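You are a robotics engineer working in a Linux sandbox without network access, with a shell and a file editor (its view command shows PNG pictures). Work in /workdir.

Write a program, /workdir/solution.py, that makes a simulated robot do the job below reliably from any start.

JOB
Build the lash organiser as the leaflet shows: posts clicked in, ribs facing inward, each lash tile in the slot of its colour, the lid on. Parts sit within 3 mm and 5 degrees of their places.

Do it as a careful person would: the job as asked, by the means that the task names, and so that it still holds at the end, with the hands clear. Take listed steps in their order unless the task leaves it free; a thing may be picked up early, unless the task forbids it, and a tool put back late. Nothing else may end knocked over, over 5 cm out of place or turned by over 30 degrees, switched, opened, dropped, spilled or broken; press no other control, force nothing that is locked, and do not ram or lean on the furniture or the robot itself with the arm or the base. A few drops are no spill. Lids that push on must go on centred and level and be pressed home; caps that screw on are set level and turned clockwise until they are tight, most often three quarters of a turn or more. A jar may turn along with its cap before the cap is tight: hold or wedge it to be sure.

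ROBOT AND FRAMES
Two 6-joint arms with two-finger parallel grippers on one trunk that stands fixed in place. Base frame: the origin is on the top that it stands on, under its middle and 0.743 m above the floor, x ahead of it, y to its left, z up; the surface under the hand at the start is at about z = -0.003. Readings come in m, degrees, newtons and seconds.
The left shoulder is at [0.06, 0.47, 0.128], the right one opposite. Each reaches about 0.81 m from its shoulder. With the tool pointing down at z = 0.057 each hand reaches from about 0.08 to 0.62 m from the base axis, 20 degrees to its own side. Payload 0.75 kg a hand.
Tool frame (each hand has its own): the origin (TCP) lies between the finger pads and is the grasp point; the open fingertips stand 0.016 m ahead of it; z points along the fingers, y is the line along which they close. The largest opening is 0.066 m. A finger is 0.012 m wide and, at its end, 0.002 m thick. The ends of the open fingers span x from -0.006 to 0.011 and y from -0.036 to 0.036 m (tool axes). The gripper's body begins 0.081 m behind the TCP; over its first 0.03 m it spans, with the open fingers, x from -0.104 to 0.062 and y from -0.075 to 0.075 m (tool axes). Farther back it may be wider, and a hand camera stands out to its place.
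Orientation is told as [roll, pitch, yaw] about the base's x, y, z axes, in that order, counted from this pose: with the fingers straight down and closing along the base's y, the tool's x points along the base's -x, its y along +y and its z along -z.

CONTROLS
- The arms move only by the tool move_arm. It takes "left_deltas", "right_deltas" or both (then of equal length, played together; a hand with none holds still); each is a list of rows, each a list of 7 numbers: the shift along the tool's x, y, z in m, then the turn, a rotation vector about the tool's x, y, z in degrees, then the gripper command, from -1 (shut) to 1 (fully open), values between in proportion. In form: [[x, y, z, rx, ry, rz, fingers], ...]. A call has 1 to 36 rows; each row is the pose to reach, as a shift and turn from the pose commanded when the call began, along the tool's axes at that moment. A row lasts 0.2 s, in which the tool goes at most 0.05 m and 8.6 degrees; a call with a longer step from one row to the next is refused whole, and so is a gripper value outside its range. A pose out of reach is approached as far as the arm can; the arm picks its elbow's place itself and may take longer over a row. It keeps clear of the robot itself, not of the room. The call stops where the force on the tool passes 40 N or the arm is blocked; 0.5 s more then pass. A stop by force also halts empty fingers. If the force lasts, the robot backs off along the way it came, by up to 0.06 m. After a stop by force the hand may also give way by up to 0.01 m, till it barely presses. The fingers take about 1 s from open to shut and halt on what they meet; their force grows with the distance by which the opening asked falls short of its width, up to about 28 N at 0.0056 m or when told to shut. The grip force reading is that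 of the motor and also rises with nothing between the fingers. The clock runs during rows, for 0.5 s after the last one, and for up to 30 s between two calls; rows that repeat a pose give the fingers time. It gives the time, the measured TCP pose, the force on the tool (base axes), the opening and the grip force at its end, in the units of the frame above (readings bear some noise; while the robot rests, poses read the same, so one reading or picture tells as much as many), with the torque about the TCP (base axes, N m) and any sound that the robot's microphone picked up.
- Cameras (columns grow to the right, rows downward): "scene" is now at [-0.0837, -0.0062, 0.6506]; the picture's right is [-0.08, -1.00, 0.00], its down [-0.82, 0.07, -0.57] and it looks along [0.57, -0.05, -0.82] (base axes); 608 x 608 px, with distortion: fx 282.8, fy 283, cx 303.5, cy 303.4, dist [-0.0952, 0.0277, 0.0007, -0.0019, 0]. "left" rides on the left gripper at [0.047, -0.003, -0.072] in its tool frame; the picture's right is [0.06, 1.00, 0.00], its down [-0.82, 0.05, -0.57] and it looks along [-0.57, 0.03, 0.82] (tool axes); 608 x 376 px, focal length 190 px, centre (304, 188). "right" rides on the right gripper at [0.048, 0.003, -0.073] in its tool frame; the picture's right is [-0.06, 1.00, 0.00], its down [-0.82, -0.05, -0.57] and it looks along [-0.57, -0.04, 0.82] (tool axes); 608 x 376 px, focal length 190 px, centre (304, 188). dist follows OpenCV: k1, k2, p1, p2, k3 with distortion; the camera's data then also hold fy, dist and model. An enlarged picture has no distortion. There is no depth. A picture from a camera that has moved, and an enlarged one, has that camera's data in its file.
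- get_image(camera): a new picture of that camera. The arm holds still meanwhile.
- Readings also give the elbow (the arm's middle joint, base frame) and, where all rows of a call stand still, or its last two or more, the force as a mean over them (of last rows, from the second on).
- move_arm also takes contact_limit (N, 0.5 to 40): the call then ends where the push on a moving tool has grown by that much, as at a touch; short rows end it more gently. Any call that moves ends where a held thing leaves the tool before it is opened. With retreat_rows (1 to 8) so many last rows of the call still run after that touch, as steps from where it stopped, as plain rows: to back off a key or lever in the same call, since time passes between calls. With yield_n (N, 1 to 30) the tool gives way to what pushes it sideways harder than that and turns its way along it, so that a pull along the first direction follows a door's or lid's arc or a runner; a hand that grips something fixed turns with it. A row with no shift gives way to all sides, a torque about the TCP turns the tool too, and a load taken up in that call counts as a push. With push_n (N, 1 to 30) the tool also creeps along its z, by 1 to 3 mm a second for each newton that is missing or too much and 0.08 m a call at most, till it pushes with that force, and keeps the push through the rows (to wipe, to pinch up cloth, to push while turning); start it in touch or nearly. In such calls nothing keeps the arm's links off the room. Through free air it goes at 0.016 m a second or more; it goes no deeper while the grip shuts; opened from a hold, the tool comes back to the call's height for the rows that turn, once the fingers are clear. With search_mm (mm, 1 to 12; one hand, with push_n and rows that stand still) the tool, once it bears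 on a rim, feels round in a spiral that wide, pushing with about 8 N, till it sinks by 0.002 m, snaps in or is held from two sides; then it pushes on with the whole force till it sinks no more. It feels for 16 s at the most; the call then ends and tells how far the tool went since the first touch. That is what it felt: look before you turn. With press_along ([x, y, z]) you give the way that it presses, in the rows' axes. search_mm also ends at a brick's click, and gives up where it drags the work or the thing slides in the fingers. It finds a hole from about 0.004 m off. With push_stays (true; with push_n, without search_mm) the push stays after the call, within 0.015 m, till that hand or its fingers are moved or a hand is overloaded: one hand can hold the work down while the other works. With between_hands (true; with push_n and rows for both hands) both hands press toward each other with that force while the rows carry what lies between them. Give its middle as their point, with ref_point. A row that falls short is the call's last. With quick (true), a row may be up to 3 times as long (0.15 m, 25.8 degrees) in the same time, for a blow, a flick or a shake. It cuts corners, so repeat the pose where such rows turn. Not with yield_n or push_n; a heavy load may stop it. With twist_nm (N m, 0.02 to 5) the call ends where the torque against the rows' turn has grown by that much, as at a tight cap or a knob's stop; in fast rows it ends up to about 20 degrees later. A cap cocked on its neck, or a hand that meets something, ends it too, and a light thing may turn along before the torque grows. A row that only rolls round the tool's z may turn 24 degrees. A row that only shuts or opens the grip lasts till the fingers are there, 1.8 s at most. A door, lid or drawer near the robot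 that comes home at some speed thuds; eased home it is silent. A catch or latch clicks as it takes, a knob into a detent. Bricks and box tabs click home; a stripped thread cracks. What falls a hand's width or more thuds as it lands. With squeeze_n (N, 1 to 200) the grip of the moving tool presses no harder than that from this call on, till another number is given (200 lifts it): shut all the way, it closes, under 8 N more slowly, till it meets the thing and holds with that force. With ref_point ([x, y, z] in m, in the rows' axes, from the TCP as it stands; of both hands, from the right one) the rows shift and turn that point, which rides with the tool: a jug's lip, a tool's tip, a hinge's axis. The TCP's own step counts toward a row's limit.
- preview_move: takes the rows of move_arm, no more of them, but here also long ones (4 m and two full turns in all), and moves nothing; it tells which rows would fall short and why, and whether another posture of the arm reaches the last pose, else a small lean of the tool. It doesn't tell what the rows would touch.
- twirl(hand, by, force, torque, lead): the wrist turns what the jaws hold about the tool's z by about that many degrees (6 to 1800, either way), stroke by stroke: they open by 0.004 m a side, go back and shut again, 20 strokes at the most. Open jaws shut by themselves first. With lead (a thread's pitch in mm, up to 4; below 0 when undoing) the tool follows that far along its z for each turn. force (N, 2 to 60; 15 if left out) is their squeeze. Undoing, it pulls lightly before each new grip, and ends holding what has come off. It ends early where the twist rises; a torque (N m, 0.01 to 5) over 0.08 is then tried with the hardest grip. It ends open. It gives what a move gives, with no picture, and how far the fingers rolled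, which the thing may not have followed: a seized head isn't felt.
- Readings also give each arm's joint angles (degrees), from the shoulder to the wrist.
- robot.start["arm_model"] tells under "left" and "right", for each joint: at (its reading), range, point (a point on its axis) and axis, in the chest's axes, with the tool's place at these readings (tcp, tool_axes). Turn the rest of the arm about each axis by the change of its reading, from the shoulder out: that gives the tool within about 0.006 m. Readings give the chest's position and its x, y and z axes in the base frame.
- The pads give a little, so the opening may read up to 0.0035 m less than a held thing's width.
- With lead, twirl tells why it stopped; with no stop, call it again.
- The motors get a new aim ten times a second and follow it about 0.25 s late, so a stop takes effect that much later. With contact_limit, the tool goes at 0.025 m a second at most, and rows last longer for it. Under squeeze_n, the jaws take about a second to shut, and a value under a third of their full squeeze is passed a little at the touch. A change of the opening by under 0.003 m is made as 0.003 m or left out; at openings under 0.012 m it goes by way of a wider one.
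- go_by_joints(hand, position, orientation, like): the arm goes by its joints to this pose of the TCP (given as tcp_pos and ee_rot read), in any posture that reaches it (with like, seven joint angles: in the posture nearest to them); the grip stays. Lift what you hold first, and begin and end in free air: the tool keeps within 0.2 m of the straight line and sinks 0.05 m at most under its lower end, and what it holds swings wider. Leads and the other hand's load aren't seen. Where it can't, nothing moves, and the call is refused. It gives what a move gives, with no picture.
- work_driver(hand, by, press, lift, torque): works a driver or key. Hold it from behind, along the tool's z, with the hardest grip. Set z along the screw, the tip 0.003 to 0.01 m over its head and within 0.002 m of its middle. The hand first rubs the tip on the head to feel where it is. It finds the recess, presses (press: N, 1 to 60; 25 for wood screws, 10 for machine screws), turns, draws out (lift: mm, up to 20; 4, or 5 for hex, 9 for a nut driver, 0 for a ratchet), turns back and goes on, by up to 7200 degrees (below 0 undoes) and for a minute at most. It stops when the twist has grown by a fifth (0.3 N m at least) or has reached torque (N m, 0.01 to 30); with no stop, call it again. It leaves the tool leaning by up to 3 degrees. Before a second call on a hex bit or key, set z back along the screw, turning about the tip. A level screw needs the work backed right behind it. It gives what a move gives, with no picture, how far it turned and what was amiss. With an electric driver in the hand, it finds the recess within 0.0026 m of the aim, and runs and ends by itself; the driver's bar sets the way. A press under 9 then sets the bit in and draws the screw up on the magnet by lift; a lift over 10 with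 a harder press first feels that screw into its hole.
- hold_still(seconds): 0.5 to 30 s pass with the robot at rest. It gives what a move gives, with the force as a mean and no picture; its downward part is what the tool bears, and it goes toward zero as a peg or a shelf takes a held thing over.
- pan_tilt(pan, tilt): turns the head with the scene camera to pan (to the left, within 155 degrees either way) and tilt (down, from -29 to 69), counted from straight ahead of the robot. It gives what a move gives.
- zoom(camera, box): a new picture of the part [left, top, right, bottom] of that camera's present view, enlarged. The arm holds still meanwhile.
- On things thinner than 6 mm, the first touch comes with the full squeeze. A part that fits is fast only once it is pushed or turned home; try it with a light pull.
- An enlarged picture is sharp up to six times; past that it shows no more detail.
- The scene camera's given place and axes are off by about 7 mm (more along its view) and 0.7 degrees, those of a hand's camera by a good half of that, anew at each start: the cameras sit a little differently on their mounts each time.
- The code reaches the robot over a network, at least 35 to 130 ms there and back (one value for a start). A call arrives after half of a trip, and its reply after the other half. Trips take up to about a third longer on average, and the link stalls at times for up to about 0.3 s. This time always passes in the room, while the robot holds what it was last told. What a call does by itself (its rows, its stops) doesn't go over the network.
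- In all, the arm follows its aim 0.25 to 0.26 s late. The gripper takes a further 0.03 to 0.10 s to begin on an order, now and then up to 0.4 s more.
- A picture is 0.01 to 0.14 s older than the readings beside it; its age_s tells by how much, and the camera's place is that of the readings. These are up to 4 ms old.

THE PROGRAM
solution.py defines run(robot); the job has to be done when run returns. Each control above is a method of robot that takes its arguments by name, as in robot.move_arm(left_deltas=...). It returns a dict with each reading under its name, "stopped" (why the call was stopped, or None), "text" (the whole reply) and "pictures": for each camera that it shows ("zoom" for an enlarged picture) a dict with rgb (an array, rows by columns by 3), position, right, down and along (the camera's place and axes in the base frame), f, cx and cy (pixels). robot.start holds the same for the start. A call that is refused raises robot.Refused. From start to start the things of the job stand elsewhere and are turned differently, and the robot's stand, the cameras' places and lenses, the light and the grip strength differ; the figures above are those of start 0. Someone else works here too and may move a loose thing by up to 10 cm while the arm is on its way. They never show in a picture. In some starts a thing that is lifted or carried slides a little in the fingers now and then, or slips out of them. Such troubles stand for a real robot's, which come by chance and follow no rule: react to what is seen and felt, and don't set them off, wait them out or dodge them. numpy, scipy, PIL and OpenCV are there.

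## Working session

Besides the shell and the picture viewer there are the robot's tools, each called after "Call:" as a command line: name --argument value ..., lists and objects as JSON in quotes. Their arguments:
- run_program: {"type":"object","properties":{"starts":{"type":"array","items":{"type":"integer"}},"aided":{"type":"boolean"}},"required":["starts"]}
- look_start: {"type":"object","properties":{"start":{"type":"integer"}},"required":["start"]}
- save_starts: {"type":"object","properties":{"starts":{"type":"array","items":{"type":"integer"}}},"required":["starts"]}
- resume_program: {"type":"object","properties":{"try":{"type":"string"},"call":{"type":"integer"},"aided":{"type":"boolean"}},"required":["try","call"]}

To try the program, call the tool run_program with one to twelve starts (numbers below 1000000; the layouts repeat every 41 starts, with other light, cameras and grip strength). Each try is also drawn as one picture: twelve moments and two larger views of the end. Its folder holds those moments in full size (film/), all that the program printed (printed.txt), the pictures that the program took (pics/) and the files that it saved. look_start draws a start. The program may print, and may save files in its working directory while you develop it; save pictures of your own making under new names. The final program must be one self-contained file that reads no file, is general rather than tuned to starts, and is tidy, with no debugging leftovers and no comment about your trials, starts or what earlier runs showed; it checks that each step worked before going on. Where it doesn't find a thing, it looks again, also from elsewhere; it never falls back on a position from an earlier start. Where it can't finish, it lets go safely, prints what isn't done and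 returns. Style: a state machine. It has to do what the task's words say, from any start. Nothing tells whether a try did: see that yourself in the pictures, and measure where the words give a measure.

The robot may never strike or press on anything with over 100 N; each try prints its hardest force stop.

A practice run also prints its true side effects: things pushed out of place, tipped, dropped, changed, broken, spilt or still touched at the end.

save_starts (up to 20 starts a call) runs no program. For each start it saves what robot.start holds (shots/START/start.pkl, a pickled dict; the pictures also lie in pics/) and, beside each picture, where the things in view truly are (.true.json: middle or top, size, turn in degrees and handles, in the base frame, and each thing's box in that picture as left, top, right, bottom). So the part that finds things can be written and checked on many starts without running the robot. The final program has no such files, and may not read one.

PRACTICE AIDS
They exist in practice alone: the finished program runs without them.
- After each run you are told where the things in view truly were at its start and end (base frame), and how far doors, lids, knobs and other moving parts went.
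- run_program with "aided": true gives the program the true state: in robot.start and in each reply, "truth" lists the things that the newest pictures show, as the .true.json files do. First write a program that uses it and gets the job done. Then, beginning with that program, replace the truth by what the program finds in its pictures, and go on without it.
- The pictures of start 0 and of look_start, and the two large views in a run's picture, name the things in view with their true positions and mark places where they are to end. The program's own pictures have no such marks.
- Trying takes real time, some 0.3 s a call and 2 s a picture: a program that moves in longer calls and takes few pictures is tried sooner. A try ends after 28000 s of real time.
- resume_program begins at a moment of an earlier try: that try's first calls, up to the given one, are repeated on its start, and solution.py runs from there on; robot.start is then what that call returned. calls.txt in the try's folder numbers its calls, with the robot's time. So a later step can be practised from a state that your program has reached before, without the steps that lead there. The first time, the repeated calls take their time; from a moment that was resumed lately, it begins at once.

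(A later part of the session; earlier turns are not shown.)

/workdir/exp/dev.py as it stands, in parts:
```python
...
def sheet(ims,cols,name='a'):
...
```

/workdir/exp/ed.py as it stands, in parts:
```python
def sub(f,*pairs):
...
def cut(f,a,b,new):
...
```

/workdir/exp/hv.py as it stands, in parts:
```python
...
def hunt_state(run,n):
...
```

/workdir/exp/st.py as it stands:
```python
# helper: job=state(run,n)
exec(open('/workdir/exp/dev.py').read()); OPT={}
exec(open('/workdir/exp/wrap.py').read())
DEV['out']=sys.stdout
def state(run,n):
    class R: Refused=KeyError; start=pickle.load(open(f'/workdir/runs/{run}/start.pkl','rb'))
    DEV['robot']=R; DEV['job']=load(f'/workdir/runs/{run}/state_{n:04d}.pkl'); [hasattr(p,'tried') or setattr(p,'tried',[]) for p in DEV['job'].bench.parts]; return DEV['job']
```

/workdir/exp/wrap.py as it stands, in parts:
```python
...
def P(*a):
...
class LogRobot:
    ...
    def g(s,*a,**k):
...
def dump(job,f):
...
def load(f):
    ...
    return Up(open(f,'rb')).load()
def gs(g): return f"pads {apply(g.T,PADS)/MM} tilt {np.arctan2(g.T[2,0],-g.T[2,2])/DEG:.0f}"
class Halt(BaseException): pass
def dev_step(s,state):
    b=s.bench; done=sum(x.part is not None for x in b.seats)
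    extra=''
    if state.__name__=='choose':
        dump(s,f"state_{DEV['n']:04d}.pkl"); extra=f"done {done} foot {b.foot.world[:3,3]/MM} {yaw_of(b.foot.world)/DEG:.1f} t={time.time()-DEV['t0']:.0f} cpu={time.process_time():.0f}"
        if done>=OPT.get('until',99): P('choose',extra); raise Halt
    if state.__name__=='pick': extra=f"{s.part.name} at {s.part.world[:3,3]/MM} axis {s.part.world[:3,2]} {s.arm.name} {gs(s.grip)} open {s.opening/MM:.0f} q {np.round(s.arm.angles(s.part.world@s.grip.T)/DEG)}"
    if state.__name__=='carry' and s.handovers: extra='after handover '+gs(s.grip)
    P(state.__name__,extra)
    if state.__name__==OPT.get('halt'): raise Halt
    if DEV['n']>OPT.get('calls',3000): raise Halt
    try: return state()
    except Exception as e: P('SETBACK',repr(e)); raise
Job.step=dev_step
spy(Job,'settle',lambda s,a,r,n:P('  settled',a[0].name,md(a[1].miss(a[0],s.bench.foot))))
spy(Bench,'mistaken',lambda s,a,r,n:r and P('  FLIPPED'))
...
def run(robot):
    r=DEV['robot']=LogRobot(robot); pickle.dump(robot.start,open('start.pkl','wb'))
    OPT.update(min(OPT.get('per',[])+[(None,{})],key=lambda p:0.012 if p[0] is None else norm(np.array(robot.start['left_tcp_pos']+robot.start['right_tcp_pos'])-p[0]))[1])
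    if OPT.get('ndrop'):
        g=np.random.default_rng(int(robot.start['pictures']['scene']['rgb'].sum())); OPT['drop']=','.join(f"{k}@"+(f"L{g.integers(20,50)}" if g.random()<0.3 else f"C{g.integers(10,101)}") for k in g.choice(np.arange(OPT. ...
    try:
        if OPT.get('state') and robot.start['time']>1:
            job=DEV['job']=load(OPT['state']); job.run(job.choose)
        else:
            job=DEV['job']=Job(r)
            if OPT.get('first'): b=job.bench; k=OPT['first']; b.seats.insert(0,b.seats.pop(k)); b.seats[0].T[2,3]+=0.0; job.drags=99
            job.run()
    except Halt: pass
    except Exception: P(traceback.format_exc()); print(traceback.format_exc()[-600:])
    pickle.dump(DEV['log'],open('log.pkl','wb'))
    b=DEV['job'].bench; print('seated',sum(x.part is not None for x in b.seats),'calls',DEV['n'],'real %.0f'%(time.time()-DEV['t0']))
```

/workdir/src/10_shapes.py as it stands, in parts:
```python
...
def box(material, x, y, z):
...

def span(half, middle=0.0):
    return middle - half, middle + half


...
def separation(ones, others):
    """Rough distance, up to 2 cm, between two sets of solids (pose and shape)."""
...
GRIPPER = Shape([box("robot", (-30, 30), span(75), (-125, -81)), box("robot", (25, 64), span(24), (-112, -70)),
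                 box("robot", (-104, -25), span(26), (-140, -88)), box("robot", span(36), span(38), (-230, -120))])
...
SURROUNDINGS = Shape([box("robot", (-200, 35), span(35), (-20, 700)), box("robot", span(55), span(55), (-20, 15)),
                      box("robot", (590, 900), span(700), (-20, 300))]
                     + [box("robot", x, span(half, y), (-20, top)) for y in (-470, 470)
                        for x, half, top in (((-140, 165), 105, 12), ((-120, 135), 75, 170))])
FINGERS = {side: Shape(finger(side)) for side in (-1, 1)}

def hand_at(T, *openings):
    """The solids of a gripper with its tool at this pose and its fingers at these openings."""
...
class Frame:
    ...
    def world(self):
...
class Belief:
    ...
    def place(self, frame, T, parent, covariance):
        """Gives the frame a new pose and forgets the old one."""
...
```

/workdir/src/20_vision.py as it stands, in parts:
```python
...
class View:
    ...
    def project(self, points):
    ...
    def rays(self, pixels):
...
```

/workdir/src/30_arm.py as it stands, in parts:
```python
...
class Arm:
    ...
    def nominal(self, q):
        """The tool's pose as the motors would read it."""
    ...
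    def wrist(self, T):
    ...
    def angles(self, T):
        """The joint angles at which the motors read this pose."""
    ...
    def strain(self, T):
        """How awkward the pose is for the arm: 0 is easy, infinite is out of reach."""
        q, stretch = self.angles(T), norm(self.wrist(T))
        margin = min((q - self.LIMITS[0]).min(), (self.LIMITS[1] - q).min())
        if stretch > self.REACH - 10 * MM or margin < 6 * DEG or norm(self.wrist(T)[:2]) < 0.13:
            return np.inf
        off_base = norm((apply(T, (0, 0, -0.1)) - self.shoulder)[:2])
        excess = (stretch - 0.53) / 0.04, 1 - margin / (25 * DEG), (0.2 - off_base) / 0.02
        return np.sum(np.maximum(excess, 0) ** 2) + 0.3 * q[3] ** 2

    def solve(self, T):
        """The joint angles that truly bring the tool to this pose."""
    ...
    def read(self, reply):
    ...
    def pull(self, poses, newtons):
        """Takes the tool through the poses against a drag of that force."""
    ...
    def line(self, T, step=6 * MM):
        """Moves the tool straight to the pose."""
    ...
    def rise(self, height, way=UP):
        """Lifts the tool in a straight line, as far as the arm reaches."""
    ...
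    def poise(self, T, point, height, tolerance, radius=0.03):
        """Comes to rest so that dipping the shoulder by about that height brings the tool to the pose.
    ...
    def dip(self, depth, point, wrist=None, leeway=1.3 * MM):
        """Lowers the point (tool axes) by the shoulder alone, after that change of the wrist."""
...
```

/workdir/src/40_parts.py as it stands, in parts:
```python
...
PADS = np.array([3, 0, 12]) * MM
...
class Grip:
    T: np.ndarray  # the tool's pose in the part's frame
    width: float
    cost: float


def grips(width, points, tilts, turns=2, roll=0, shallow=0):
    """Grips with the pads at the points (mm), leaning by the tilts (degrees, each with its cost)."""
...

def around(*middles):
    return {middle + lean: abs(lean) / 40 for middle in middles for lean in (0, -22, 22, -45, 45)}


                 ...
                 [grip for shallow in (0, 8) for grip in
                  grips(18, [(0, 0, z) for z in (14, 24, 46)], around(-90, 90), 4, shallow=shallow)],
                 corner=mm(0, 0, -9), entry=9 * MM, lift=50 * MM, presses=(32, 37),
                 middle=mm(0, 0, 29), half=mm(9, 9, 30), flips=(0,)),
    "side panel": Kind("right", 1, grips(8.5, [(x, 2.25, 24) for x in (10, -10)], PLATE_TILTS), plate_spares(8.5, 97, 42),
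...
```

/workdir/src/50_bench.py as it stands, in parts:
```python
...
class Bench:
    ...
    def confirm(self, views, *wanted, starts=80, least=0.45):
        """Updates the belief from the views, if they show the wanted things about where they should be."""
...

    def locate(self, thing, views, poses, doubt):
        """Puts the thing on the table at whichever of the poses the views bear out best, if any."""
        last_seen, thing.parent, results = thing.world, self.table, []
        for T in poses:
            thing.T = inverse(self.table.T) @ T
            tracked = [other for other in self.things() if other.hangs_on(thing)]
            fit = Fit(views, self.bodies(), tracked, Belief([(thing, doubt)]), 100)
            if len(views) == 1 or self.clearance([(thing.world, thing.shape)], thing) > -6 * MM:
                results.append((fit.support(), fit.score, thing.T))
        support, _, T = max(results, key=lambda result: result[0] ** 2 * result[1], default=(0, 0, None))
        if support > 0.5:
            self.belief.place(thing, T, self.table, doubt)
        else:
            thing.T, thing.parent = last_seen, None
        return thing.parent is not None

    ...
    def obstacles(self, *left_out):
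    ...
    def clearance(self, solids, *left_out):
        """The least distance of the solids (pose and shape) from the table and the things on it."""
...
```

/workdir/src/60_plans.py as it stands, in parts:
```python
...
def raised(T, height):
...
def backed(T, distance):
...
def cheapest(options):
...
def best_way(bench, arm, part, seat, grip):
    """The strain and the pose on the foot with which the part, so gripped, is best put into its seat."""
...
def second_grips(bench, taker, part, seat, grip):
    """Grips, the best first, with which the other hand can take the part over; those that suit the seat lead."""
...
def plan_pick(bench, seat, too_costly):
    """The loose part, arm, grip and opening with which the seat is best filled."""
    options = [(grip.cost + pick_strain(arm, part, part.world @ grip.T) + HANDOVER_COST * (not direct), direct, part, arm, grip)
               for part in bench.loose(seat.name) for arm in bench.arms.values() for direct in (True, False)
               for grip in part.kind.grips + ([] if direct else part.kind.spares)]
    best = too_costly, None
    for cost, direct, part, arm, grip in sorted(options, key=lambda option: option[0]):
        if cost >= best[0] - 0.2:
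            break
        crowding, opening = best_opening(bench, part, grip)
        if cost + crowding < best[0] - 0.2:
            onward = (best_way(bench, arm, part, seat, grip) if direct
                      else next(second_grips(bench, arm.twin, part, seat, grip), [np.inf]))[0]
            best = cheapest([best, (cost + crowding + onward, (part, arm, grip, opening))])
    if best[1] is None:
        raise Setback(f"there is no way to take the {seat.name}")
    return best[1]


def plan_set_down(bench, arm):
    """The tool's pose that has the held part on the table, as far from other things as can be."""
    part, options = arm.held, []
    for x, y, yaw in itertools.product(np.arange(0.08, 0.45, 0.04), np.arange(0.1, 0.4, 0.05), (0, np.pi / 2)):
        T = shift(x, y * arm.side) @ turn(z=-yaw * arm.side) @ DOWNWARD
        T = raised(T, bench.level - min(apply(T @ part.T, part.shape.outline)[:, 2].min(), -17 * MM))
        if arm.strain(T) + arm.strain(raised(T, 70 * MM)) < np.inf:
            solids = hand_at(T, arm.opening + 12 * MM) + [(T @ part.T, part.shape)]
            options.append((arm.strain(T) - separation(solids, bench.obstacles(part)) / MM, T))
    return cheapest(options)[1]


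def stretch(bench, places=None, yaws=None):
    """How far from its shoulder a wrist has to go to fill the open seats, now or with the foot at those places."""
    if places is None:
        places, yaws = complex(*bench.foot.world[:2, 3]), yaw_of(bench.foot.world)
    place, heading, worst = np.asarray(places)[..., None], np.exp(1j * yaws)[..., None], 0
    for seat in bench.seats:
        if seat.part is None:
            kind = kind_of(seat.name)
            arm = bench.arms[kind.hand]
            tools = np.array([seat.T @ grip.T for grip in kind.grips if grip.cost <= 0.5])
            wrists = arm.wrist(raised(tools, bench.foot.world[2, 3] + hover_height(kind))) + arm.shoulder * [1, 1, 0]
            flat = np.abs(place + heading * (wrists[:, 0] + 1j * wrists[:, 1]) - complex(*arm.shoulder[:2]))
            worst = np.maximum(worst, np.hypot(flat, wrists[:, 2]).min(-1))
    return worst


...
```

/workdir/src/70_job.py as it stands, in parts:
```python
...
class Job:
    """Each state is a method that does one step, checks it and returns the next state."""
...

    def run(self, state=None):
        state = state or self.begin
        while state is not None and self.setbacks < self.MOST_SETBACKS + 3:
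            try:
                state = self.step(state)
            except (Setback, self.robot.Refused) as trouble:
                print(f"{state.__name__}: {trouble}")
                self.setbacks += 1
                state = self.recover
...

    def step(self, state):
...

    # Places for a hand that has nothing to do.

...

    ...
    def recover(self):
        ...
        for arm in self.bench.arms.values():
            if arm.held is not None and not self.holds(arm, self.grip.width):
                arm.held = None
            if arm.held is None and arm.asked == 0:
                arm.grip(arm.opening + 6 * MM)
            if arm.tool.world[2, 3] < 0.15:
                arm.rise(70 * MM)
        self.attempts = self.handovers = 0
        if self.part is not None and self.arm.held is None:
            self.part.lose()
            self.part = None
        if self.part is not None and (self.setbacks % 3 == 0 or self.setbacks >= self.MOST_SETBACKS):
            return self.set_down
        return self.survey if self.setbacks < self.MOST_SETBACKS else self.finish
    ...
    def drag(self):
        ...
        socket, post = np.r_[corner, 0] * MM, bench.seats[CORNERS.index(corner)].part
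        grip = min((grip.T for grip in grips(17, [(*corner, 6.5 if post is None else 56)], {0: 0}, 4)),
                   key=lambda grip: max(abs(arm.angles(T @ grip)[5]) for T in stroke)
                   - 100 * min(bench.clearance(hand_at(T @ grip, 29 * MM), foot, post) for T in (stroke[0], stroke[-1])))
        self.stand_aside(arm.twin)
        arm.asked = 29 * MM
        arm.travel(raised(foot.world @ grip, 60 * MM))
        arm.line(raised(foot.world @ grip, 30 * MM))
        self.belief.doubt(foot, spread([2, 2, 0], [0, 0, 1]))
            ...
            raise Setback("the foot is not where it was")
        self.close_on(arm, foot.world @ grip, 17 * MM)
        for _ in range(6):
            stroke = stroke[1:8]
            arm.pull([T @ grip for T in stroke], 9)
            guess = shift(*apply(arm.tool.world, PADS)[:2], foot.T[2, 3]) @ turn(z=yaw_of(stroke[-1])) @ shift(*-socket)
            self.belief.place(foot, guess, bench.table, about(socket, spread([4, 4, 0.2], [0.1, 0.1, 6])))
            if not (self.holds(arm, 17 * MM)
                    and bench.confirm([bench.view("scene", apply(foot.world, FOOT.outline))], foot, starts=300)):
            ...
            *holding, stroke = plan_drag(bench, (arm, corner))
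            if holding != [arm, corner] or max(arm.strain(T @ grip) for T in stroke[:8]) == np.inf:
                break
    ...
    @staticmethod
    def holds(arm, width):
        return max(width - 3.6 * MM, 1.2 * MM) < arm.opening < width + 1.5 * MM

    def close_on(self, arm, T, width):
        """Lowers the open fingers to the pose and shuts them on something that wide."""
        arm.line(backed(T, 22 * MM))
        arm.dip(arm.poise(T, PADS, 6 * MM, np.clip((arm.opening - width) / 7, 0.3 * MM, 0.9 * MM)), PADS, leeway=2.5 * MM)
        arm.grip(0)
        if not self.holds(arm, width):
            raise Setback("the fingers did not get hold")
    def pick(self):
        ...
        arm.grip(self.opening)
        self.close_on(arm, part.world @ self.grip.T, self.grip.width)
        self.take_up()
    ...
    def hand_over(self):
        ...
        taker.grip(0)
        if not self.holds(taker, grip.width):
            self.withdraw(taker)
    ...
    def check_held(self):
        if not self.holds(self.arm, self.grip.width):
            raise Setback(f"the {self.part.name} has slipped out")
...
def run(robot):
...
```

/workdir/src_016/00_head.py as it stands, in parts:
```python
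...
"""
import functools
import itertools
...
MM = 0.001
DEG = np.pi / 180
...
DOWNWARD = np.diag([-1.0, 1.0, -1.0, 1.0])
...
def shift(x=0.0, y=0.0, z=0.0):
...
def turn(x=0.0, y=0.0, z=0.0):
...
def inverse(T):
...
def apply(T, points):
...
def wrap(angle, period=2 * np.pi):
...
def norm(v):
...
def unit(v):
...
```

```bash
cd /workdir && cat > exp/body.py <<'E'
exec(open('/workdir/exp/st.py').read())
import glob
j=state('019_start51',147); b=j.bench; A=b.arms
rows=[]
for T,q,txt in pickle.load(open('/workdir/runs/017_start10/pv.pkl','rb')):
    rows.append((q,1 if 'body' in txt else 0 if 'every row' in txt else 2,'pv'))
for f in sorted(glob.glob('/workdir/runs/01[6-9]*/log.pkl')):
    for i,(n,k,r) in enumerate(pickle.load(open(f,'rb'))):
        if n=='move_arm' and 'left_deltas' in k:
            q=np.delete(r['left_joint angles'],2)*DEG
            if q[2]>138*DEG or 'meet' in r['text']: rows.append((q,3 if 'meet' in r['text'] else 0,f.split('/')[3]+':%d'%(i+1)))
pickle.dump(rows,open('exp/body.pkl','wb'))
print(len(rows))
E
python3 exp/body.py; cat > exp/body2.py <<'E'
exec(open('/workdir/exp/st.py').read())
j=state('019_start51',147); b=j.bench; a=b.arms['left']
rows=pickle.load(open('exp/body.pkl','rb'))
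def feat(q):
    T=a.nominal(q); P=apply(T,GRIPPER.outline)-a.shoulder; r=norm(P[:,:2]); k=r.argmin()
    ends=apply(T,[[0,0.07,-0.1],[0,-0.07,-0.1]])-a.shoulder
    return r[k]/MM,GRIPPER.outline[k]/MM,norm(ends[:,:2]).min()/MM, norm(a.wrist(T)[:2])/MM
L=[(feat(q),q,c,s) for q,c,s in rows]
L=[x for x in L if x[0][0]<120]
L.sort(key=lambda x:x[0][2])
seen=set()
for f,q,c,s in L:
    key=(s.split(':')[0],c,tuple(np.round(q/DEG/6)))
    if key in seen: continue
    seen.add(key); print('ok  REF ?   EDGE'[4*c:4*c+4],'%.0f'%f[0],np.round(f[1]),'ends %.0f wrist %.0f'%f[2:],np.round(q/DEG),s)
E
python3 exp/body2.py | sed -E 's/ +/ /g; s/\.( |\])/\1/g' | head -90
```

```text
1193
REF 91 [ -2 -75 -81] ends 97 wrist 183 [-85 -15 152 -39 67 139] pv
REF 92 [ 30 -75 -91] ends 101 wrist 176 [-103 -18 153 19 51 58] pv
ok 98 [ -7 -75 -81] ends 103 wrist 173 [-83 -25 150 13 57 78] pv
ok 97 [ 30 -75 -91] ends 103 wrist 180 [-81 -17 153 -45 67 134] pv
REF 102 [ -30 -75 -125] ends 108 wrist 187 [-45 -8 154 -36 51 137] pv
REF 103 [ -2 75 -81] ends 109 wrist 194 [-83 -8 152 -43 64 -37] pv
ok 103 [ 21 -75 -81] ends 110 wrist 178 [-20 -23 150 -11 53 96] pv
ok 105 [ -7 -75 -125] ends 111 wrist 181 [-66 -19 151 16 50 77] pv
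ok 103 [ 30 -75 -96] ends 112 wrist 191 [-105 -14 151 27 55 52] pv
ok 99 [-30 -75 -81] ends 112 wrist 190 [-21 -22 147 -20 64 124] pv
ok 105 [ -16 -75 -125] ends 113 wrist 183 [-48 -17 151 42 61 54] pv
ok 107 [ -30 75 -110] ends 114 wrist 198 [-127 -14 149 37 67 -134] pv
ok 103 [-30 -75 -81] ends 114 wrist 189 [-66 -20 148 -18 58 120] pv
ok 112 [ -25 -75 -125] ends 118 wrist 197 [-75 -13 149 -36 61 130] pv
ok 92 [-30 -75 -81] ends 118 wrist 218 [118 -16 141 -31 92 146] 019_start51:208
ok 113 [ -7 -75 -125] ends 118 wrist 191 [-33 -16 150 -22 51 114] pv
ok 98 [ 30 -75 -81] ends 118 wrist 179 [-23 -24 148 1 57 64] pv
ok 94 [ 30 75 -81] ends 119 wrist 219 [117 -4 147 -33 76 -26] 016_start51:341
ok 93 [ 30 75 -81] ends 119 wrist 218 [118 -16 141 -32 92 -34] 019_start51:289
ok 94 [-30 -75 -81] ends 119 wrist 219 [118 -5 147 -32 77 154] 019_start51:312
ok 94 [ 30 75 -81] ends 119 wrist 220 [117 -3 147 -33 76 -26] 016_start51:338
ok 94 [ 30 75 -81] ends 119 wrist 219 [118 -4 147 -33 76 -26] 019_start51:287
ok 95 [ 30 75 -81] ends 119 wrist 216 [112 -18 141 -27 87 -41] 019_start51:154
REF 92 [ 30 75 -81] ends 119 wrist 211 [-67 -11 147 -27 74 -31] pv
EDGE 95 [ 30 75 -81] ends 119 wrist 219 [117 -4 147 -33 76 -26] 016_start51:342
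EDGE 94 [-30 -75 -81] ends 119 wrist 219 [118 -4 147 -32 75 155] 019_start51:261
EDGE 94 [ 30 75 -81] ends 119 wrist 219 [118 -4 147 -33 76 -26] 019_start51:288
EDGE 95 [ 30 75 -81] ends 120 wrist 221 [117 -3 147 -33 76 -25] 016_start51:507
EDGE 95 [-30 -75 -81] ends 120 wrist 220 [117 -3 147 -32 75 155] 019_start51:316
ok 96 [ 30 75 -81] ends 120 wrist 218 [117 -5 147 -34 75 -25] 016_start51:344
ok 115 [ 7 75 -81] ends 120 wrist 190 [-36 -14 151 -3 43 -85] pv
ok 96 [ 30 -75 -81] ends 120 wrist 185 [-78 -20 149 10 56 51] pv
ok 97 [ 30 75 -81] ends 120 wrist 217 [113 -8 146 -28 73 -34] 019_start51:149
ok 96 [ 30 75 -81] ends 120 wrist 218 [117 -4 147 -34 75 -25] 016_start51:348
EDGE 97 [ 30 75 -81] ends 120 wrist 217 [113 -5 147 -29 70 -33] 019_start51:153
ok 114 [-21 -75 -81] ends 121 wrist 189 [-122 -14 151 16 45 78] pv
ok 97 [ 30 75 -81] ends 121 wrist 219 [117 -4 147 -33 75 -25] 016_start51:347
ok 97 [ 30 75 -81] ends 121 wrist 222 [117 -3 146 -33 76 -26] 016_start51:176
EDGE 96 [-30 -75 -81] ends 121 wrist 222 [118 -3 147 -32 76 155] 019_start51:207
EDGE 97 [ 30 75 -81] ends 122 wrist 223 [117 -3 146 -33 76 -26] 016_start51:177
ok 97 [ 30 75 -81] ends 122 wrist 220 [117 -4 147 -34 75 -25] 016_start51:354
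EDGE 97 [ 30 75 -81] ends 122 wrist 220 [117 -4 147 -34 75 -25] 016_start51:343
ok 96 [ 30 75 -81] ends 122 wrist 223 [118 -15 141 -31 92 -33] 019_start51:344
ok 97 [ 30 75 -81] ends 123 wrist 221 [118 -4 147 -33 75 -24] 016_start51:535
ok 97 [ 30 75 -81] ends 124 wrist 225 [118 -14 141 -31 92 -33] 019_start92:294
ok 98 [ 30 75 -81] ends 124 wrist 224 [119 -3 146 -32 77 -25] 019_start51:342
EDGE 98 [ 30 75 -81] ends 124 wrist 225 [118 -2 146 -32 76 -24] 019_start51:343
REF 92 [-30 -75 -81] ends 124 wrist 199 [-81 -8 151 -19 57 151] pv
ok 98 [ 30 75 -81] ends 124 wrist 224 [118 -15 140 -31 92 -33] 019_start51:181
ok 96 [ 30 -75 -81] ends 125 wrist 180 [-61 -20 151 6 52 47] pv
ok 99 [ 30 75 -81] ends 125 wrist 226 [119 -3 146 -32 77 -26] 019_start92:292
ok 105 [-30 75 -81] ends 125 wrist 199 [ -62 -11 150 19 51 -132] pv
EDGE 100 [ 30 75 -81] ends 125 wrist 226 [118 -2 146 -32 76 -25] 019_start92:293
ok 101 [ 30 75 -81] ends 125 wrist 223 [118 -3 146 -34 74 -24] 016_start51:404
ok 101 [ 30 75 -81] ends 125 wrist 221 [117 -2 147 -34 71 -23] 016_start51:293
REF 98 [ 30 75 -81] ends 125 wrist 217 [-92 -3 148 -28 66 -27] pv
ok 99 [-30 -75 -81] ends 126 wrist 219 [-57 -7 146 -28 72 150] pv
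ok 101 [ 30 75 -81] ends 126 wrist 221 [117 -1 147 -34 70 -22] 016_start51:289
ok 102 [ 30 75 -81] ends 126 wrist 222 [117 -2 147 -34 71 -23] 016_start51:312
ok 101 [ 30 75 -125] ends 127 wrist 170 [-136 -25 151 30 51 -93] pv
ok 115 [ 30 -75 -81] ends 127 wrist 203 [-128 -17 146 18 58 59] pv
ok 111 [ 30 -75 -125] ends 128 wrist 189 [-29 -17 150 -8 46 80] pv
REF 106 [-30 -75 -81] ends 128 wrist 237 [-42 10 145 -38 76 162] pv
ok 106 [ 30 75 -81] ends 131 wrist 228 [117 -16 139 -32 91 -35] 016_start51:208
ok 106 [ 30 75 -81] ends 131 wrist 226 [117 -16 139 -32 90 -35] 016_start51:318
ok 101 [ 30 -75 -125] ends 132 wrist 166 [-20 -26 152 -4 51 49] pv
ok 114 [ 30 75 -81] ends 133 wrist 219 [ 20 -7 146 -29 61 -39] pv
ok 109 [ 30 75 -81] ends 134 wrist 230 [ 8 -2 145 -31 71 -28] pv
ok 112 [-30 -75 -81] ends 135 wrist 240 [ 96 -6 141 -35 88 148] 019_start44:55
ok 118 [ 30 75 -81] ends 136 wrist 223 [-95 -11 144 -30 69 -42] pv
ok 118 [ -30 75 -125] ends 137 wrist 190 [103 -24 144 -44 68 -70] 016_start41:152
ok 116 [-30 -75 -81] ends 138 wrist 244 [ 95 2 143 -36 80 152] 018_start44:67
ok 112 [ 30 75 -125] ends 138 wrist 183 [-40 -19 151 19 44 -80] pv
ok 117 [-30 -75 -81] ends 138 wrist 244 [ 94 -2 141 -35 84 149] 018_start44:65
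ok 111 [-30 -75 -81] ends 138 wrist 202 [-44 -18 146 -10 59 135] pv
ok 119 [ 30 75 -81] ends 139 wrist 233 [-89 -1 145 -35 67 -31] pv
ok 117 [-30 -75 -81] ends 139 wrist 244 [ 94 -3 141 -35 84 149] 019_start44:56
ok 117 [-30 -75 -81] ends 139 wrist 244 [ 94 2 142 -36 79 152] 019_start44:59
ok 113 [ 30 75 -81] ends 139 wrist 192 [ 73 -22 146 -1 58 -54] 016_start50:214
ok 113 [ 30 75 -81] ends 139 wrist 192 [ 73 -21 147 -1 55 -54] 016_start50:205
ok 113 [ 30 75 -81] ends 139 wrist 192 [ 73 -13 151 -2 44 -53] 016_start50:211
ok 118 [-30 -75 -81] ends 139 wrist 244 [ 94 -7 139 -35 89 145] 018_start44:70
ok 111 [ 30 -75 -125] ends 139 wrist 181 [-109 -24 148 -10 52 64] pv
ok 118 [-30 -75 -81] ends 139 wrist 244 [ 94 -8 139 -35 89 145] 019_start44:61
ok 113 [ 30 75 -81] ends 139 wrist 192 [ 73 -18 149 -1 50 -54] 016_start50:209
REF 88 [ 64 -24 -70] ends 142 wrist 218 [-97 -10 145 12 83 14] pv
ok 117 [ 30 75 -81] ends 142 wrist 200 [ 45 -22 144 -4 60 -55] 019_start87:206
ok 118 [ 30 75 -81] ends 142 wrist 198 [ 45 -15 148 -4 47 -55] 019_start87:201
ok 111 [ -30 -75 -125] ends 143 wrist 172 [-46 -20 153 40 43 84] pv
ok 117 [ -30 -75 -125] ends 143 wrist 185 [-59 -12 153 47 43 66] pv
```

```bash
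cd /workdir && cat > exp/body3.py <<'E'
exec(open('/workdir/exp/st.py').read())
j=state('019_start51',147); b=j.bench; a=b.arms['left']
rows=pickle.load(open('exp/body.pkl','rb'))
D=[]
for q,c,s in rows:
    if c==2: continue
    q=q.copy()
    if s!='pv': q[[0,3,5]]*=-1
    T=a.nominal(q); P=apply(T,GRIPPER.outline)-a.shoulder*[1,1,0]
    if norm(P[:,:2]).min()<0.135: D.append((T,P,c,s,q))
print(len(D))
C=np.array([d[2] for d in D])
res=[]
for dx in range(-60,21,20):
  for z0 in range(0,130,20):
    for mode in ('out','cap'):
      for hy in ((0,) if mode=='out' else (40,55,70)):
        for zz in ((0,) if mode=='out' else (-85,-100)):
          c=np.array([dx,0,z0])*MM
          if mode=='out': f=np.array([norm(d[1]-c).min() for d in D])
          else:
            pts=np.r_[np.linspace([0,-hy,zz],[0,hy,zz],9),[[45,0,-80]]]*MM
            f=np.array([norm(apply(d[0],pts)-a.shoulder*[1,1,0]-c).min() for d in D])
          thr=f[C>0].max(); res.append((thr-f[C==0].min(),((f<thr)&(C==0)&np.array([d[3]=='pv' for d in D])).sum(),thr,dx,z0,mode,hy,zz))
for r in sorted(res)[:10]: print(np.round(r[0]/MM),r[1],np.round(r[2]/MM),r[3:])
print([r for r in sorted(res) if r[5]=='out'][:3])
for T,P,c,s,q in D:
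    if c==1: k=norm(P[:,:2]).argmin(); print(np.round(P[k]/MM),np.round((T[:3,3]-a.shoulder*[1,1,0])/MM))
E
python3 exp/body3.py
```

```text
528
23.0 33 157.0 (0, 60, 'cap', 55, -85)
25.0 32 150.0 (0, 80, 'cap', 55, -85)
25.0 29 115.0 (0, 120, 'out', 0, 0)
26.0 35 120.0 (0, 100, 'out', 0, 0)
26.0 37 169.0 (0, 40, 'cap', 55, -85)
28.0 41 129.0 (0, 80, 'out', 0, 0)
29.0 30 175.0 (0, 40, 'cap', 40, -85)
30.0 29 148.0 (0, 100, 'cap', 55, -85)
30.0 30 185.0 (0, 20, 'cap', 40, -85)
31.0 48 139.0 (0, 60, 'out', 0, 0)
[(np.float64(0.025360083129383454), np.int64(29), np.float64(0.11497694058820711), 0, 120, 'out', 0, 0), (np.float64(0.026237753818592696), np.int64(35), np.float64(0.12034705328996602), 0, 100, 'out', 0, 0), (np.float64(0.028098298020294024), np.int64(41), np.float64(0.12863564670856883), 0, 80, 'out', 0, 0)]
[ 43. -92. 135.] [  44. -175.   11.]
[  24. -110.  142.] [ -52. -145.   64.]
[ 21. -89. 144.] [ -30. -150.   61.]
[ 19. -90.  98.] [ -32. -145.   12.]
[ 11. -87. 162.] [  30. -102.   68.]
[ 90. -57. 168.] [135. -60.  37.]
[-30. -85. 122.] [-103. -139.   58.]
[-29. -99. 102.] [-104. -155.   44.]
[ 38. -99. 151.] [  21. -117.   56.]
[-19. -96. 111.] [ -91. -130.   28.]
[ 56. -90. 100.] [   7. -167.   31.]
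[ 10. -91. 121.] [  13. -166.   26.]
```

```bash
cd /workdir && cat > exp/plate.py <<'E'
import sys; sys.argv=['x']
exec(open('/workdir/exp/hv.py').read())
ims=[]
for n,ks in ((131,(0,1,2)),(135,(0,))):
    job,part,spot,views=hunt_state('019_start92',n); b=job.bench; b.confirm(views)
    print(b.level, b.arms['left'].base.T[:3,3])
    for k in ks:
        v=views[k]; im=np.clip((v.colour)**0.6*230,0,255).astype(np.uint8)[...,::-1].copy()
        for col,poly in (((0,0,255),[(165,365,0),(-140,365,0),(-140,575,0),(165,575,0)]),((0,255,0),[(160,410,12),(120,370,12),(0,370,12),(-40,410,12),(-40,530,12),(160,530,12)])):
            cv2.polylines(im,[np.int32(np.clip(v.project(np.array(poly)*MM),-9999,9999))],True,col,1)
        ims.append(im)
sheet([ims[0],ims[3],ims[1],ims[2]],2)
E
cd v && python3 ../exp/plate.py; rm -f fit_*
```

```text
[0]   fit ok sup 0.75 sur 1.7 n 2188 
-0.005004936733561154 [0.05 0.48 0.13]
[0]   fit ok sup 0.82 sur 2.0 n 2350 foot:0.73/60
-0.00506093662566331 [0.05 0.48 0.13]
```

View /workdir/v/a.jpg

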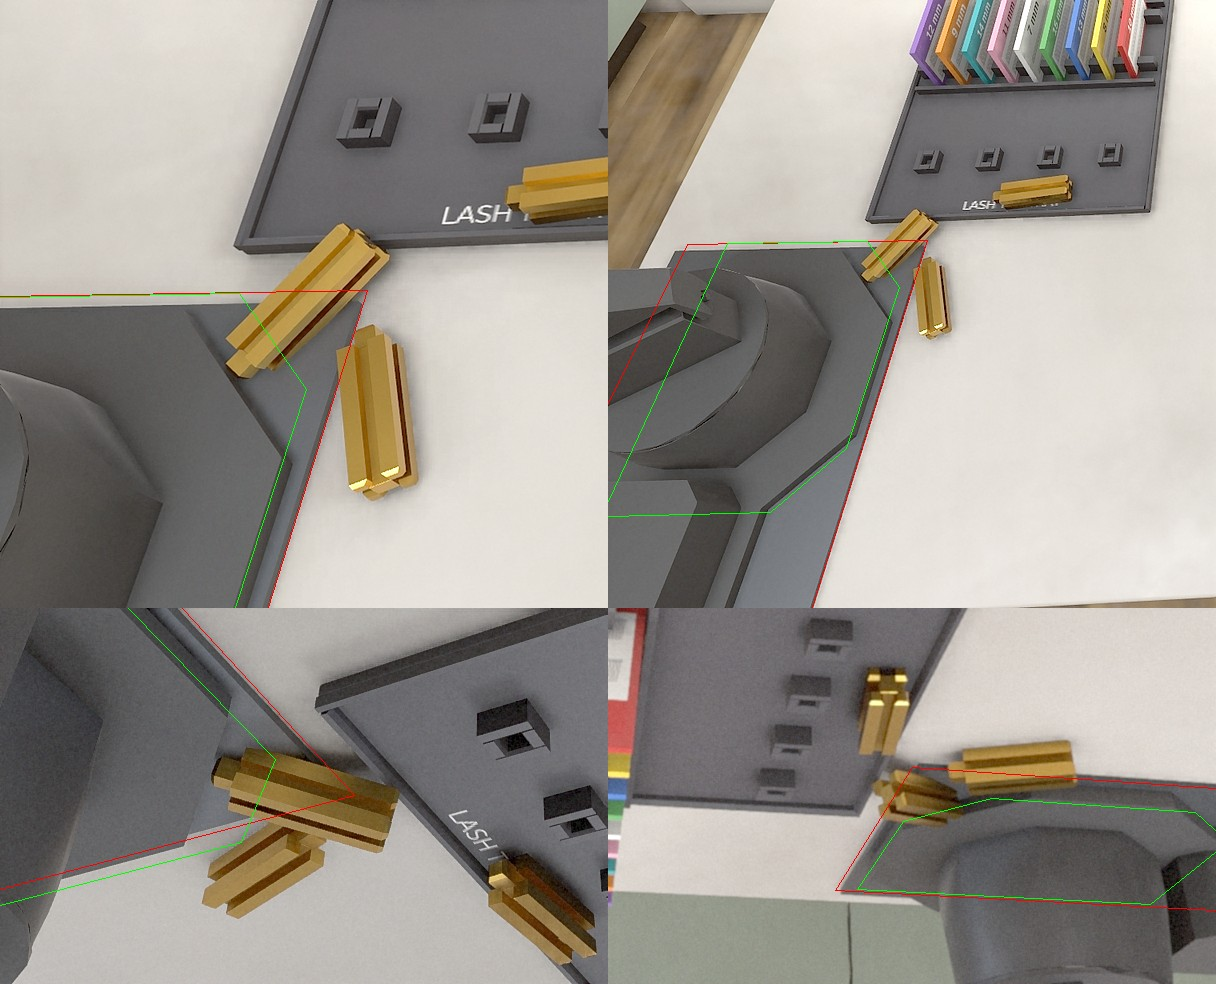

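```bash
cd /workdir && cat > exp/plate2.py <<'E'
import sys; sys.argv=['x']
exec(open('/workdir/exp/hv.py').read())
job,part,spot,views=hunt_state('019_start92',131); b=job.bench; b.confirm(views)
def tri(obs):
    A=np.zeros((3,3)); r=np.zeros(3)
    for k,p in obs:
        T=views[k].camera.world; d=unit(views[k].rays(p)[0]@T[:3,:3].T); M=np.eye(3)-np.outer(d,d); A+=M; r+=M@T[:3,3]
    return np.linalg.solve(A,r)/MM
print(tri([(0,(187,312)),(1,(184,238))]),tri([(0,(281,455)),(1,(230,96)),(2,(367,189))]),tri([(0,(361,301)),(2,(307,158))]))
print(b.arms['left'].base.T[:3,3]/MM,b.arms['right'].base.T[:3,3]/MM)
print(tri([(0,(162,502)),(1,(101,110))]))
E
cd v && python3 ../exp/plate2.py; rm -f fit_*
```

```text
[0]   fit ok sup 0.75 sur 1.7 n 2188 
[137.26 412.02  41.88] [116.5  401.22 -19.56] [162.09 368.54  -2.89]
[ 52.65 477.58 128.24] [  53.11 -466.31  127.98]
[ 87.09 427.83 -16.47]
```

```bash
cd /workdir && sed -i 's/(1,(184,238))/(1,(XX))/; s/(1,(230,96))/(1,(184,238))/; s/(1,(XX))/(1,(230,96))/' exp/plate2.py && cd v && python3 ../exp/plate2.py; rm -f fit_*
```

```text
[0]   fit ok sup 0.75 sur 1.7 n 2188 
[155.44 434.13   3.65] [107.87 381.34   7.64] [162.09 368.54  -2.89]
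[ 52.65 477.58 128.24] [  53.11 -466.31  127.98]
[ 87.09 427.83 -16.47]
```

```bash
cd /workdir && cp -r src src_019 && cat exp/ed.py && python3 - <<'E'
exec(open('exp/ed.py').read())
sub('src/10_shapes.py','''def span(half, middle=0.0):''','''def bevelled(material, x, y, z, bevel):
    """A box with its upright edges cut off."""
    (x0, x1), (y0, y1) = x, y
    return material, [*itertools.product((x0 + bevel, x1 - bevel), y, z), *itertools.product(x, (y0 + bevel, y1 - bevel), z)]


def span(half, middle=0.0):''',
'''                      box("robot", (590, 900), span(700), (-20, 300))]
                     + [box("robot", x, span(half, y), (-20, top)) for y in (-470, 470)
                        for x, half, top in (((-140, 165), 105, 12), ((-120, 135), 75, 170))])''',
'''                      box("robot", (590, 900), span(700), (-20, 300))]
                     + [box("robot", (-200, 590), span(50, y), (-20, 200)) for y in (-700, 700)]
                     + [bevelled("robot", (-160, 60 + half), span(half, y), (-20, top), bevel) for y in (-470, 470)
                        for half, top, bevel in ((105, 0, 2), (99, 8, 50), (75, 170, 40))])''')
sub('src/30_arm.py','''        off_base = norm((apply(T, (0, 0, -0.1)) - self.shoulder)[:2])
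        excess = (stretch - 0.53) / 0.04, 1 - margin / (25 * DEG), (0.2 - off_base) / 0.02
''','''        off_shoulder = norm(GRIPPER.outline[::3] - apply(inverse(T), self.shoulder)).min()
        excess = (stretch - 0.53) / 0.04, 1 - margin / (25 * DEG), (0.135 - off_shoulder) / 0.011
''')
sub('src/40_parts.py','''    width: float
    cost: float
''','''    width: float
    cost: float
    slack: float = 0.0  # how much narrower than that the part may turn out to be
''',
'''def around(*middles):''','''def askew_grips(degrees):
    """Grips that pinch a lying post at that angle: good only for moving it to a better place."""
    width = (18 + 25 * abs(np.sin(degrees * DEG))) / np.cos(degrees * DEG)
    return [Grip(shift(z=z * MM) @ turn(z=k * np.pi / 2) @ grip.T, grip.width, grip.cost + 4 + abs(degrees) / 25,
                 slack=grip.width - 18 * MM) for z in (16, 29, 42) for k in range(4)
            for grip in grips(width, [(0, 0, 0)], around(-90, 90), 1, roll=degrees)]


def around(*middles):''',
'''around(-90, 90), 4, shallow=shallow)],
''','''around(-90, 90), 4, shallow=shallow)]
                 + [grip for degrees in (-40, -22, 22, 40) for grip in askew_grips(degrees)],
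''')
sub('src/50_bench.py','''            if len(views) == 1 or self.clearance([(thing.world, thing.shape)], thing) > -6 * MM:''',
'''            if len(views) == 1 or self.could_rest(thing):''',
'''    def locate(self, thing, views, poses, doubt):''','''    def could_rest(self, thing):
        """Whether the thing, so posed, is over the table and neither floats nor sinks into something."""
        x, y, _ = apply(thing.world, thing.shape.centre)
        gap = self.clearance([(thing.world, thing.shape)], thing)
        return -0.08 < x < 0.57 and abs(y) < 0.52 and -6 * MM < gap < 10 * MM

    def locate(self, thing, views, poses, doubt):''')
sub('src/60_plans.py','''            onward = (best_way(bench, arm, part, seat, grip) if direct
                      else next(second_grips(bench, arm.twin, part, seat, grip), [np.inf]))[0]
''','''            onward = 0 if grip.slack else (best_way(bench, arm, part, seat, grip) if direct
                                           else next(second_grips(bench, arm.twin, part, seat, grip), [np.inf]))[0]
''')
cut('src/60_plans.py','def plan_set_down','def stretch(','''def plan_set_down(bench, arm):
    """The tool's pose that has the held part on the table, as low and as far from other things as can be."""
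    part, options = arm.held, []
    lowest = np.vstack([apply(part.T, part.shape.outline), FINGERS[1].outline])
    leans = [DOWNWARD @ turn(y=tilt * DEG) for tilt in range(-45, 46, 3)]
    lean = min((raised(T, bench.level + MM - apply(T, lowest)[:, 2].min()) for T in leans),
               key=lambda T: apply(T @ part.T, part.shape.centre)[2])
    for x, y, yaw in itertools.product(np.arange(0.08, 0.45, 0.04), np.arange(0.1, 0.4, 0.05), (0, 0.5, 1, 1.5)):
        T = shift(x, y * arm.side) @ turn(z=-yaw * np.pi * arm.side) @ lean
        strain = max(arm.strain(T), arm.strain(raised(T, 70 * MM)))
        if strain < np.inf:
            solids = hand_at(T, arm.opening + 12 * MM) + [(T @ part.T, part.shape)]
            options.append((3 * strain - separation(solids, bench.obstacles(part)) / MM, T))
    return cheapest(options)[1]


''')
sub('src/70_job.py',
'''not self.holds(arm, self.grip.width):
                arm.held = None''','''not self.holds(arm, self.grip):
                arm.held = None''',
'''            if arm.tool.world[2, 3] < 0.15:
                arm.rise(70 * MM)
''','''            if arm.tool.world[2, 3] < 0.15:
                with contextlib.suppress(Setback):
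                    arm.rise(70 * MM)
''',
'''        grip = min((grip.T for grip in grips(17, [(*corner, 6.5 if post is None else 56)], {0: 0}, 4)),
                   key=lambda grip: max(abs(arm.angles(T @ grip)[5]) for T in stroke)
                   - 100 * min(bench.clearance(hand_at(T @ grip, 29 * MM), foot, post) for T in (stroke[0], stroke[-1])))
''','''        grip = min(grips(17, [(*corner, 6.5 if post is None else 56)], {0: 0}, 4),
                   key=lambda grip: max(abs(arm.angles(T @ grip.T)[5]) for T in stroke)
                   - 100 * min(bench.clearance(hand_at(stroke[k] @ grip.T, 29 * MM), foot, post) for k in (0, -1)))
''',
'raised(foot.world @ grip, 60','raised(foot.world @ grip.T, 60','raised(foot.world @ grip, 30','raised(foot.world @ grip.T, 30',
'self.close_on(arm, foot.world @ grip, 17 * MM)','self.close_on(arm, foot, grip)',
'arm.pull([T @ grip for','arm.pull([T @ grip.T for','self.holds(arm, 17 * MM)','self.holds(arm, grip)',
'arm.strain(T @ grip) for','arm.strain(T @ grip.T) for',
'''    def holds(arm, width):
        return max(width - 3.6 * MM, 1.2 * MM) < arm.opening < width + 1.5 * MM

    def close_on(self, arm, T, width):
        """Lowers the open fingers to the pose and shuts them on something that wide."""
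        arm.line(backed(T, 22 * MM))
        arm.dip(arm.poise(T, PADS, 6 * MM, np.clip((arm.opening - width) / 7, 0.3 * MM, 0.9 * MM)), PADS, leeway=2.5 * MM)
        arm.grip(0)
        if not self.holds(arm, width):''','''    def holds(arm, grip):
        return max(grip.width - grip.slack - 3.6 * MM, 1.2 * MM) < arm.opening < grip.width + 1.5 * MM

    def close_on(self, arm, thing, grip):
        """Lowers the open fingers around the thing and shuts them."""
        T, tolerance = thing.world @ grip.T, np.clip((arm.opening - grip.width) / 7, 0.3 * MM, 0.9 * MM)
        arm.line(backed(T, 22 * MM))
        arm.dip(arm.poise(T, PADS, 6 * MM, tolerance), PADS, leeway=2.5 * MM)
        arm.grip(0)
        if not self.holds(arm, grip):''',
'self.close_on(arm, part.world @ self.grip.T, self.grip.width)','self.close_on(arm, part, self.grip)',
'''        self.attempts = self.handovers = 0
        return self.carry
''','''        self.attempts = self.handovers = 0
        if self.grip.slack:
            self.setbacks += 1
            return self.set_down
        return self.carry
''',
'self.holds(taker, grip.width)','self.holds(taker, grip)','self.holds(self.arm, self.grip.width)','self.holds(self.arm, self.grip)')
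sub('src/00_head.py','import functools','import contextlib\nimport functools')
E
cat exp/dev.py | head -20; python3 exp/pp.py 019_start51:147 019_start51:173 019_start92:286 019_start92:64 019_start92:32 019_start44:50 2>&1 | tail -20; ls runs/019_start44/state* runs/019_start87/state* | head -12
```

```text
def sub(f,*pairs):
    f='/workdir/'+f; s=open(f).read()
    for a,b in zip(pairs[::2],pairs[1::2]):
        assert a in s,(f,a); s=s.replace(a,b)
    open(f,'w').write(s)
def cut(f,a,b,new):
    f='/workdir/'+f; s=open(f).read(); i=s.index(a); j=s.index(b,i) if b else len(s); open(f,'w').write(s[:i]+new+s[j:])
import glob,json,pickle,sys,time,os
for _f in sorted(glob.glob('/workdir/src/*.py')): exec(compile(open(_f).read(),_f,'exec'))
np.set_printoptions(precision=2,suppress=True,linewidth=200)
def loadpic(f):
    p=json.load(open(f[:-4]+'.json')); p={k:(np.array(v) if isinstance(v,list) else v) for k,v in p.items()}
    p['rgb']=cv2.imread(f)[...,::-1].copy(); return p
def campose(p):
    u,_,vt=np.linalg.svd(np.c_[p['right'],p['down'],p['along']]); return pose(u@vt,p['position'])
def greyof(rgb):
    a=rgb.reshape(-1,3)[::7].astype(float); mx,mn=a.max(1),a.min(1)
    k=(mx-mn<0.35*mx)&(mx>95)&(mx<250)
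    g=np.median(a[k],0) if k.sum()>50 else np.array([170.,160,150])
    return g.mean()*(g/g.mean())**0.7
def draw(fit,k=0,sc=1):
    e=fit.edges[k]; im=np.clip(e.view.colour*170,0,255).astype(np.uint8)[...,::-1].copy()
    im=cv2.resize(im,None,fx=sc,fy=sc,interpolation=cv2.INTER_CUBIC)
    o=sum(len(x.pixels) for x in fit.edges[:k]); ok=(fit.agreement[o:]>0.05)&(abs(fit.miss[o:])<1.5)
    for i,(b,j) in enumerate(zip(e.owner,e.index)):
        B=e.bodies[b]; p=(e.view.project(apply(B.world,B.shape.points[j]))+0.5)*sc-0.5
        cv2.circle(im,tuple(np.rint(np.clip(p,-999,9999)*8).astype(int)),7,(0,255,0) if ok[i] else (255,0,255),-1,cv2.LINE_AA,3)
019_start51:147 [118.08 347.41   1.67] -6.808553630450087 [-1.   -0.05  0.01] 
   post left pads [ 0. -0. 42.] tilt 45 w30 crowd 3.2 strain 3.0 room 1.1 low 1.1 0.9s
019_start51:173 [119.29 346.76   2.73] -6.800694512244312 [-1.  0.  0.] 
   post left pads [ 0.  0. 42.] tilt -45 w44 crowd 0.0 strain 0.3 room 3.4 low 3.4 0.2s
019_start92:286 [115.68 344.53   4.98] -4.776095734047481 [-1.  0.  0.] 
   post left pads [ 0.  0. 42.] tilt -45 w44 crowd 0.0 strain 0.0 room 3.6 low 3.6 2.7s
019_start92:64 [115.76 344.86   4.91] -4.831227380888583 [-1.  0.  0.] 
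   post left pads [ 0.  0. 42.] tilt -52 w18 crowd 0.0 strain 0.0 room 3.9 low 3.9 0.4s
019_start92:32 [114.56 345.52   2.18] -5.103807422074635 [-1.   -0.01  0.  ] 
   post left pads [ 0.  0. 14.] tilt -90 w18 crowd 0.6 strain 0.1 room 2.2 low 2.2 > [ 0.  0. 42.] tilt -52 3.0s
019_start44:50 [ 41.94 254.84  -1.6 ] -9.460738176043014 [-1.    0.05  0.01] 
   post left pads [ 0.  0. 42.] tilt -60 w18 crowd 0.0 strain 0.1 room 3.1 low 3.1 0.5s
runs/019_start44/state_0032.pkl
runs/019_start44/state_0050.pkl
runs/019_start44/state_0084.pkl
runs/019_start44/state_0116.pkl
runs/019_start44/state_0168.pkl
runs/019_start44/state_0222.pkl
runs/019_start44/state_0265.pkl
runs/019_start44/state_0301.pkl
runs/019_start44/state_0339.pkl
runs/019_start44/state_0376.pkl
runs/019_start44/state_0417.pkl
runs/019_start44/state_0454.pkl
```

```bash
cd /workdir && python3 - <<'E'
exec(open('exp/ed.py').read())
cut('src/70_job.py','    def run(self, state=None):','    # Places for a hand','''    def run(self):
        state = self.begin
        while state is not None and self.setbacks < self.MOST_SETBACKS + 3:
            try:
                state = state()
            except (Setback, self.robot.Refused) as trouble:
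                print(f"{state.__name__}: {trouble}")
                self.setbacks += 1
                state = self.recover
        missing = [seat.name for seat in self.bench.seats if seat.part is None]
        print("Not put in: " + ", ".join(missing) if missing else "The organiser is built.")

''')
sub('exp/wrap.py','''    try: return state()
    except Exception as e: P('SETBACK',repr(e)); raise
Job.step=dev_step
''','''    try: return state(s)
    except Exception as e: P('SETBACK',repr(e)); raise
for _n in 'begin survey take_stock calibrate search recover set_down choose drag pick hand_over carry enter push_down back_out release inspect review finish'.split():
    if hasattr(Job,_n): setattr(Job,_n,(lambda f:functools.wraps(f)(lambda s:dev_step(s,f)))(getattr(Job,_n)))
''','job.run(job.choose)','job.begin=job.choose; job.run()',
'''tilt {np.arctan2(g.T[2,0],-g.T[2,2])/DEG:.0f}"''','''tilt {np.arctan2(g.T[2,0],-g.T[2,2])/DEG:.0f}"+(' ASKEW' if g.slack else '')''')
E
cat sm; cd v && python3 ../exp/ht.py 019_start92:131 019_start92:138 2>&1 | tail; rm -f fit_*
```

```text
#!/bin/bash
# sm RUNPREFIX: one line of events per run
for d in /workdir/runs/$1_*; do echo -n "$(basename $d): "; grep -E 'SETBACK|STOPPED|back_out|Traceback|REFUSED|hand_over|drag|finish|set_down|INJECT|HUNT|FLIPPED' $d/dev.txt | sed -E "s/SETBACK Setback//; s/STOPPED stopped in row [0-9]+ //; s/; the commanded.*//; s/hand_over/H/; s/back_out/B/; s/drag/D/; s/ *INJECT drop ([a-z ]+) \[.*/DROP \1/; s/ *HUNT [a-z ]+ True.*/found/; s/ *HUNT [a-z ]+ False.*/-/; s/ *FLIPPED/FLIP/; s/\] /]/; s/ +$//" | grep -v 'stopped on its way' | tr '\n' ' '; echo; done
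019_start92:131 post True 4s 0.77 [162. 379.  11.] tilt 99 '([0.211, 0.274, 0.012], 29.0, 90)'}
019_start92:138 post True 4s 0.75 [162. 379.  11.] tilt 99 '([0.211, 0.274, 0.012], 29.0, 90)'}
```

```bash
cd /workdir && python3 build.py calls=1500
```

```text
2033 lines
```

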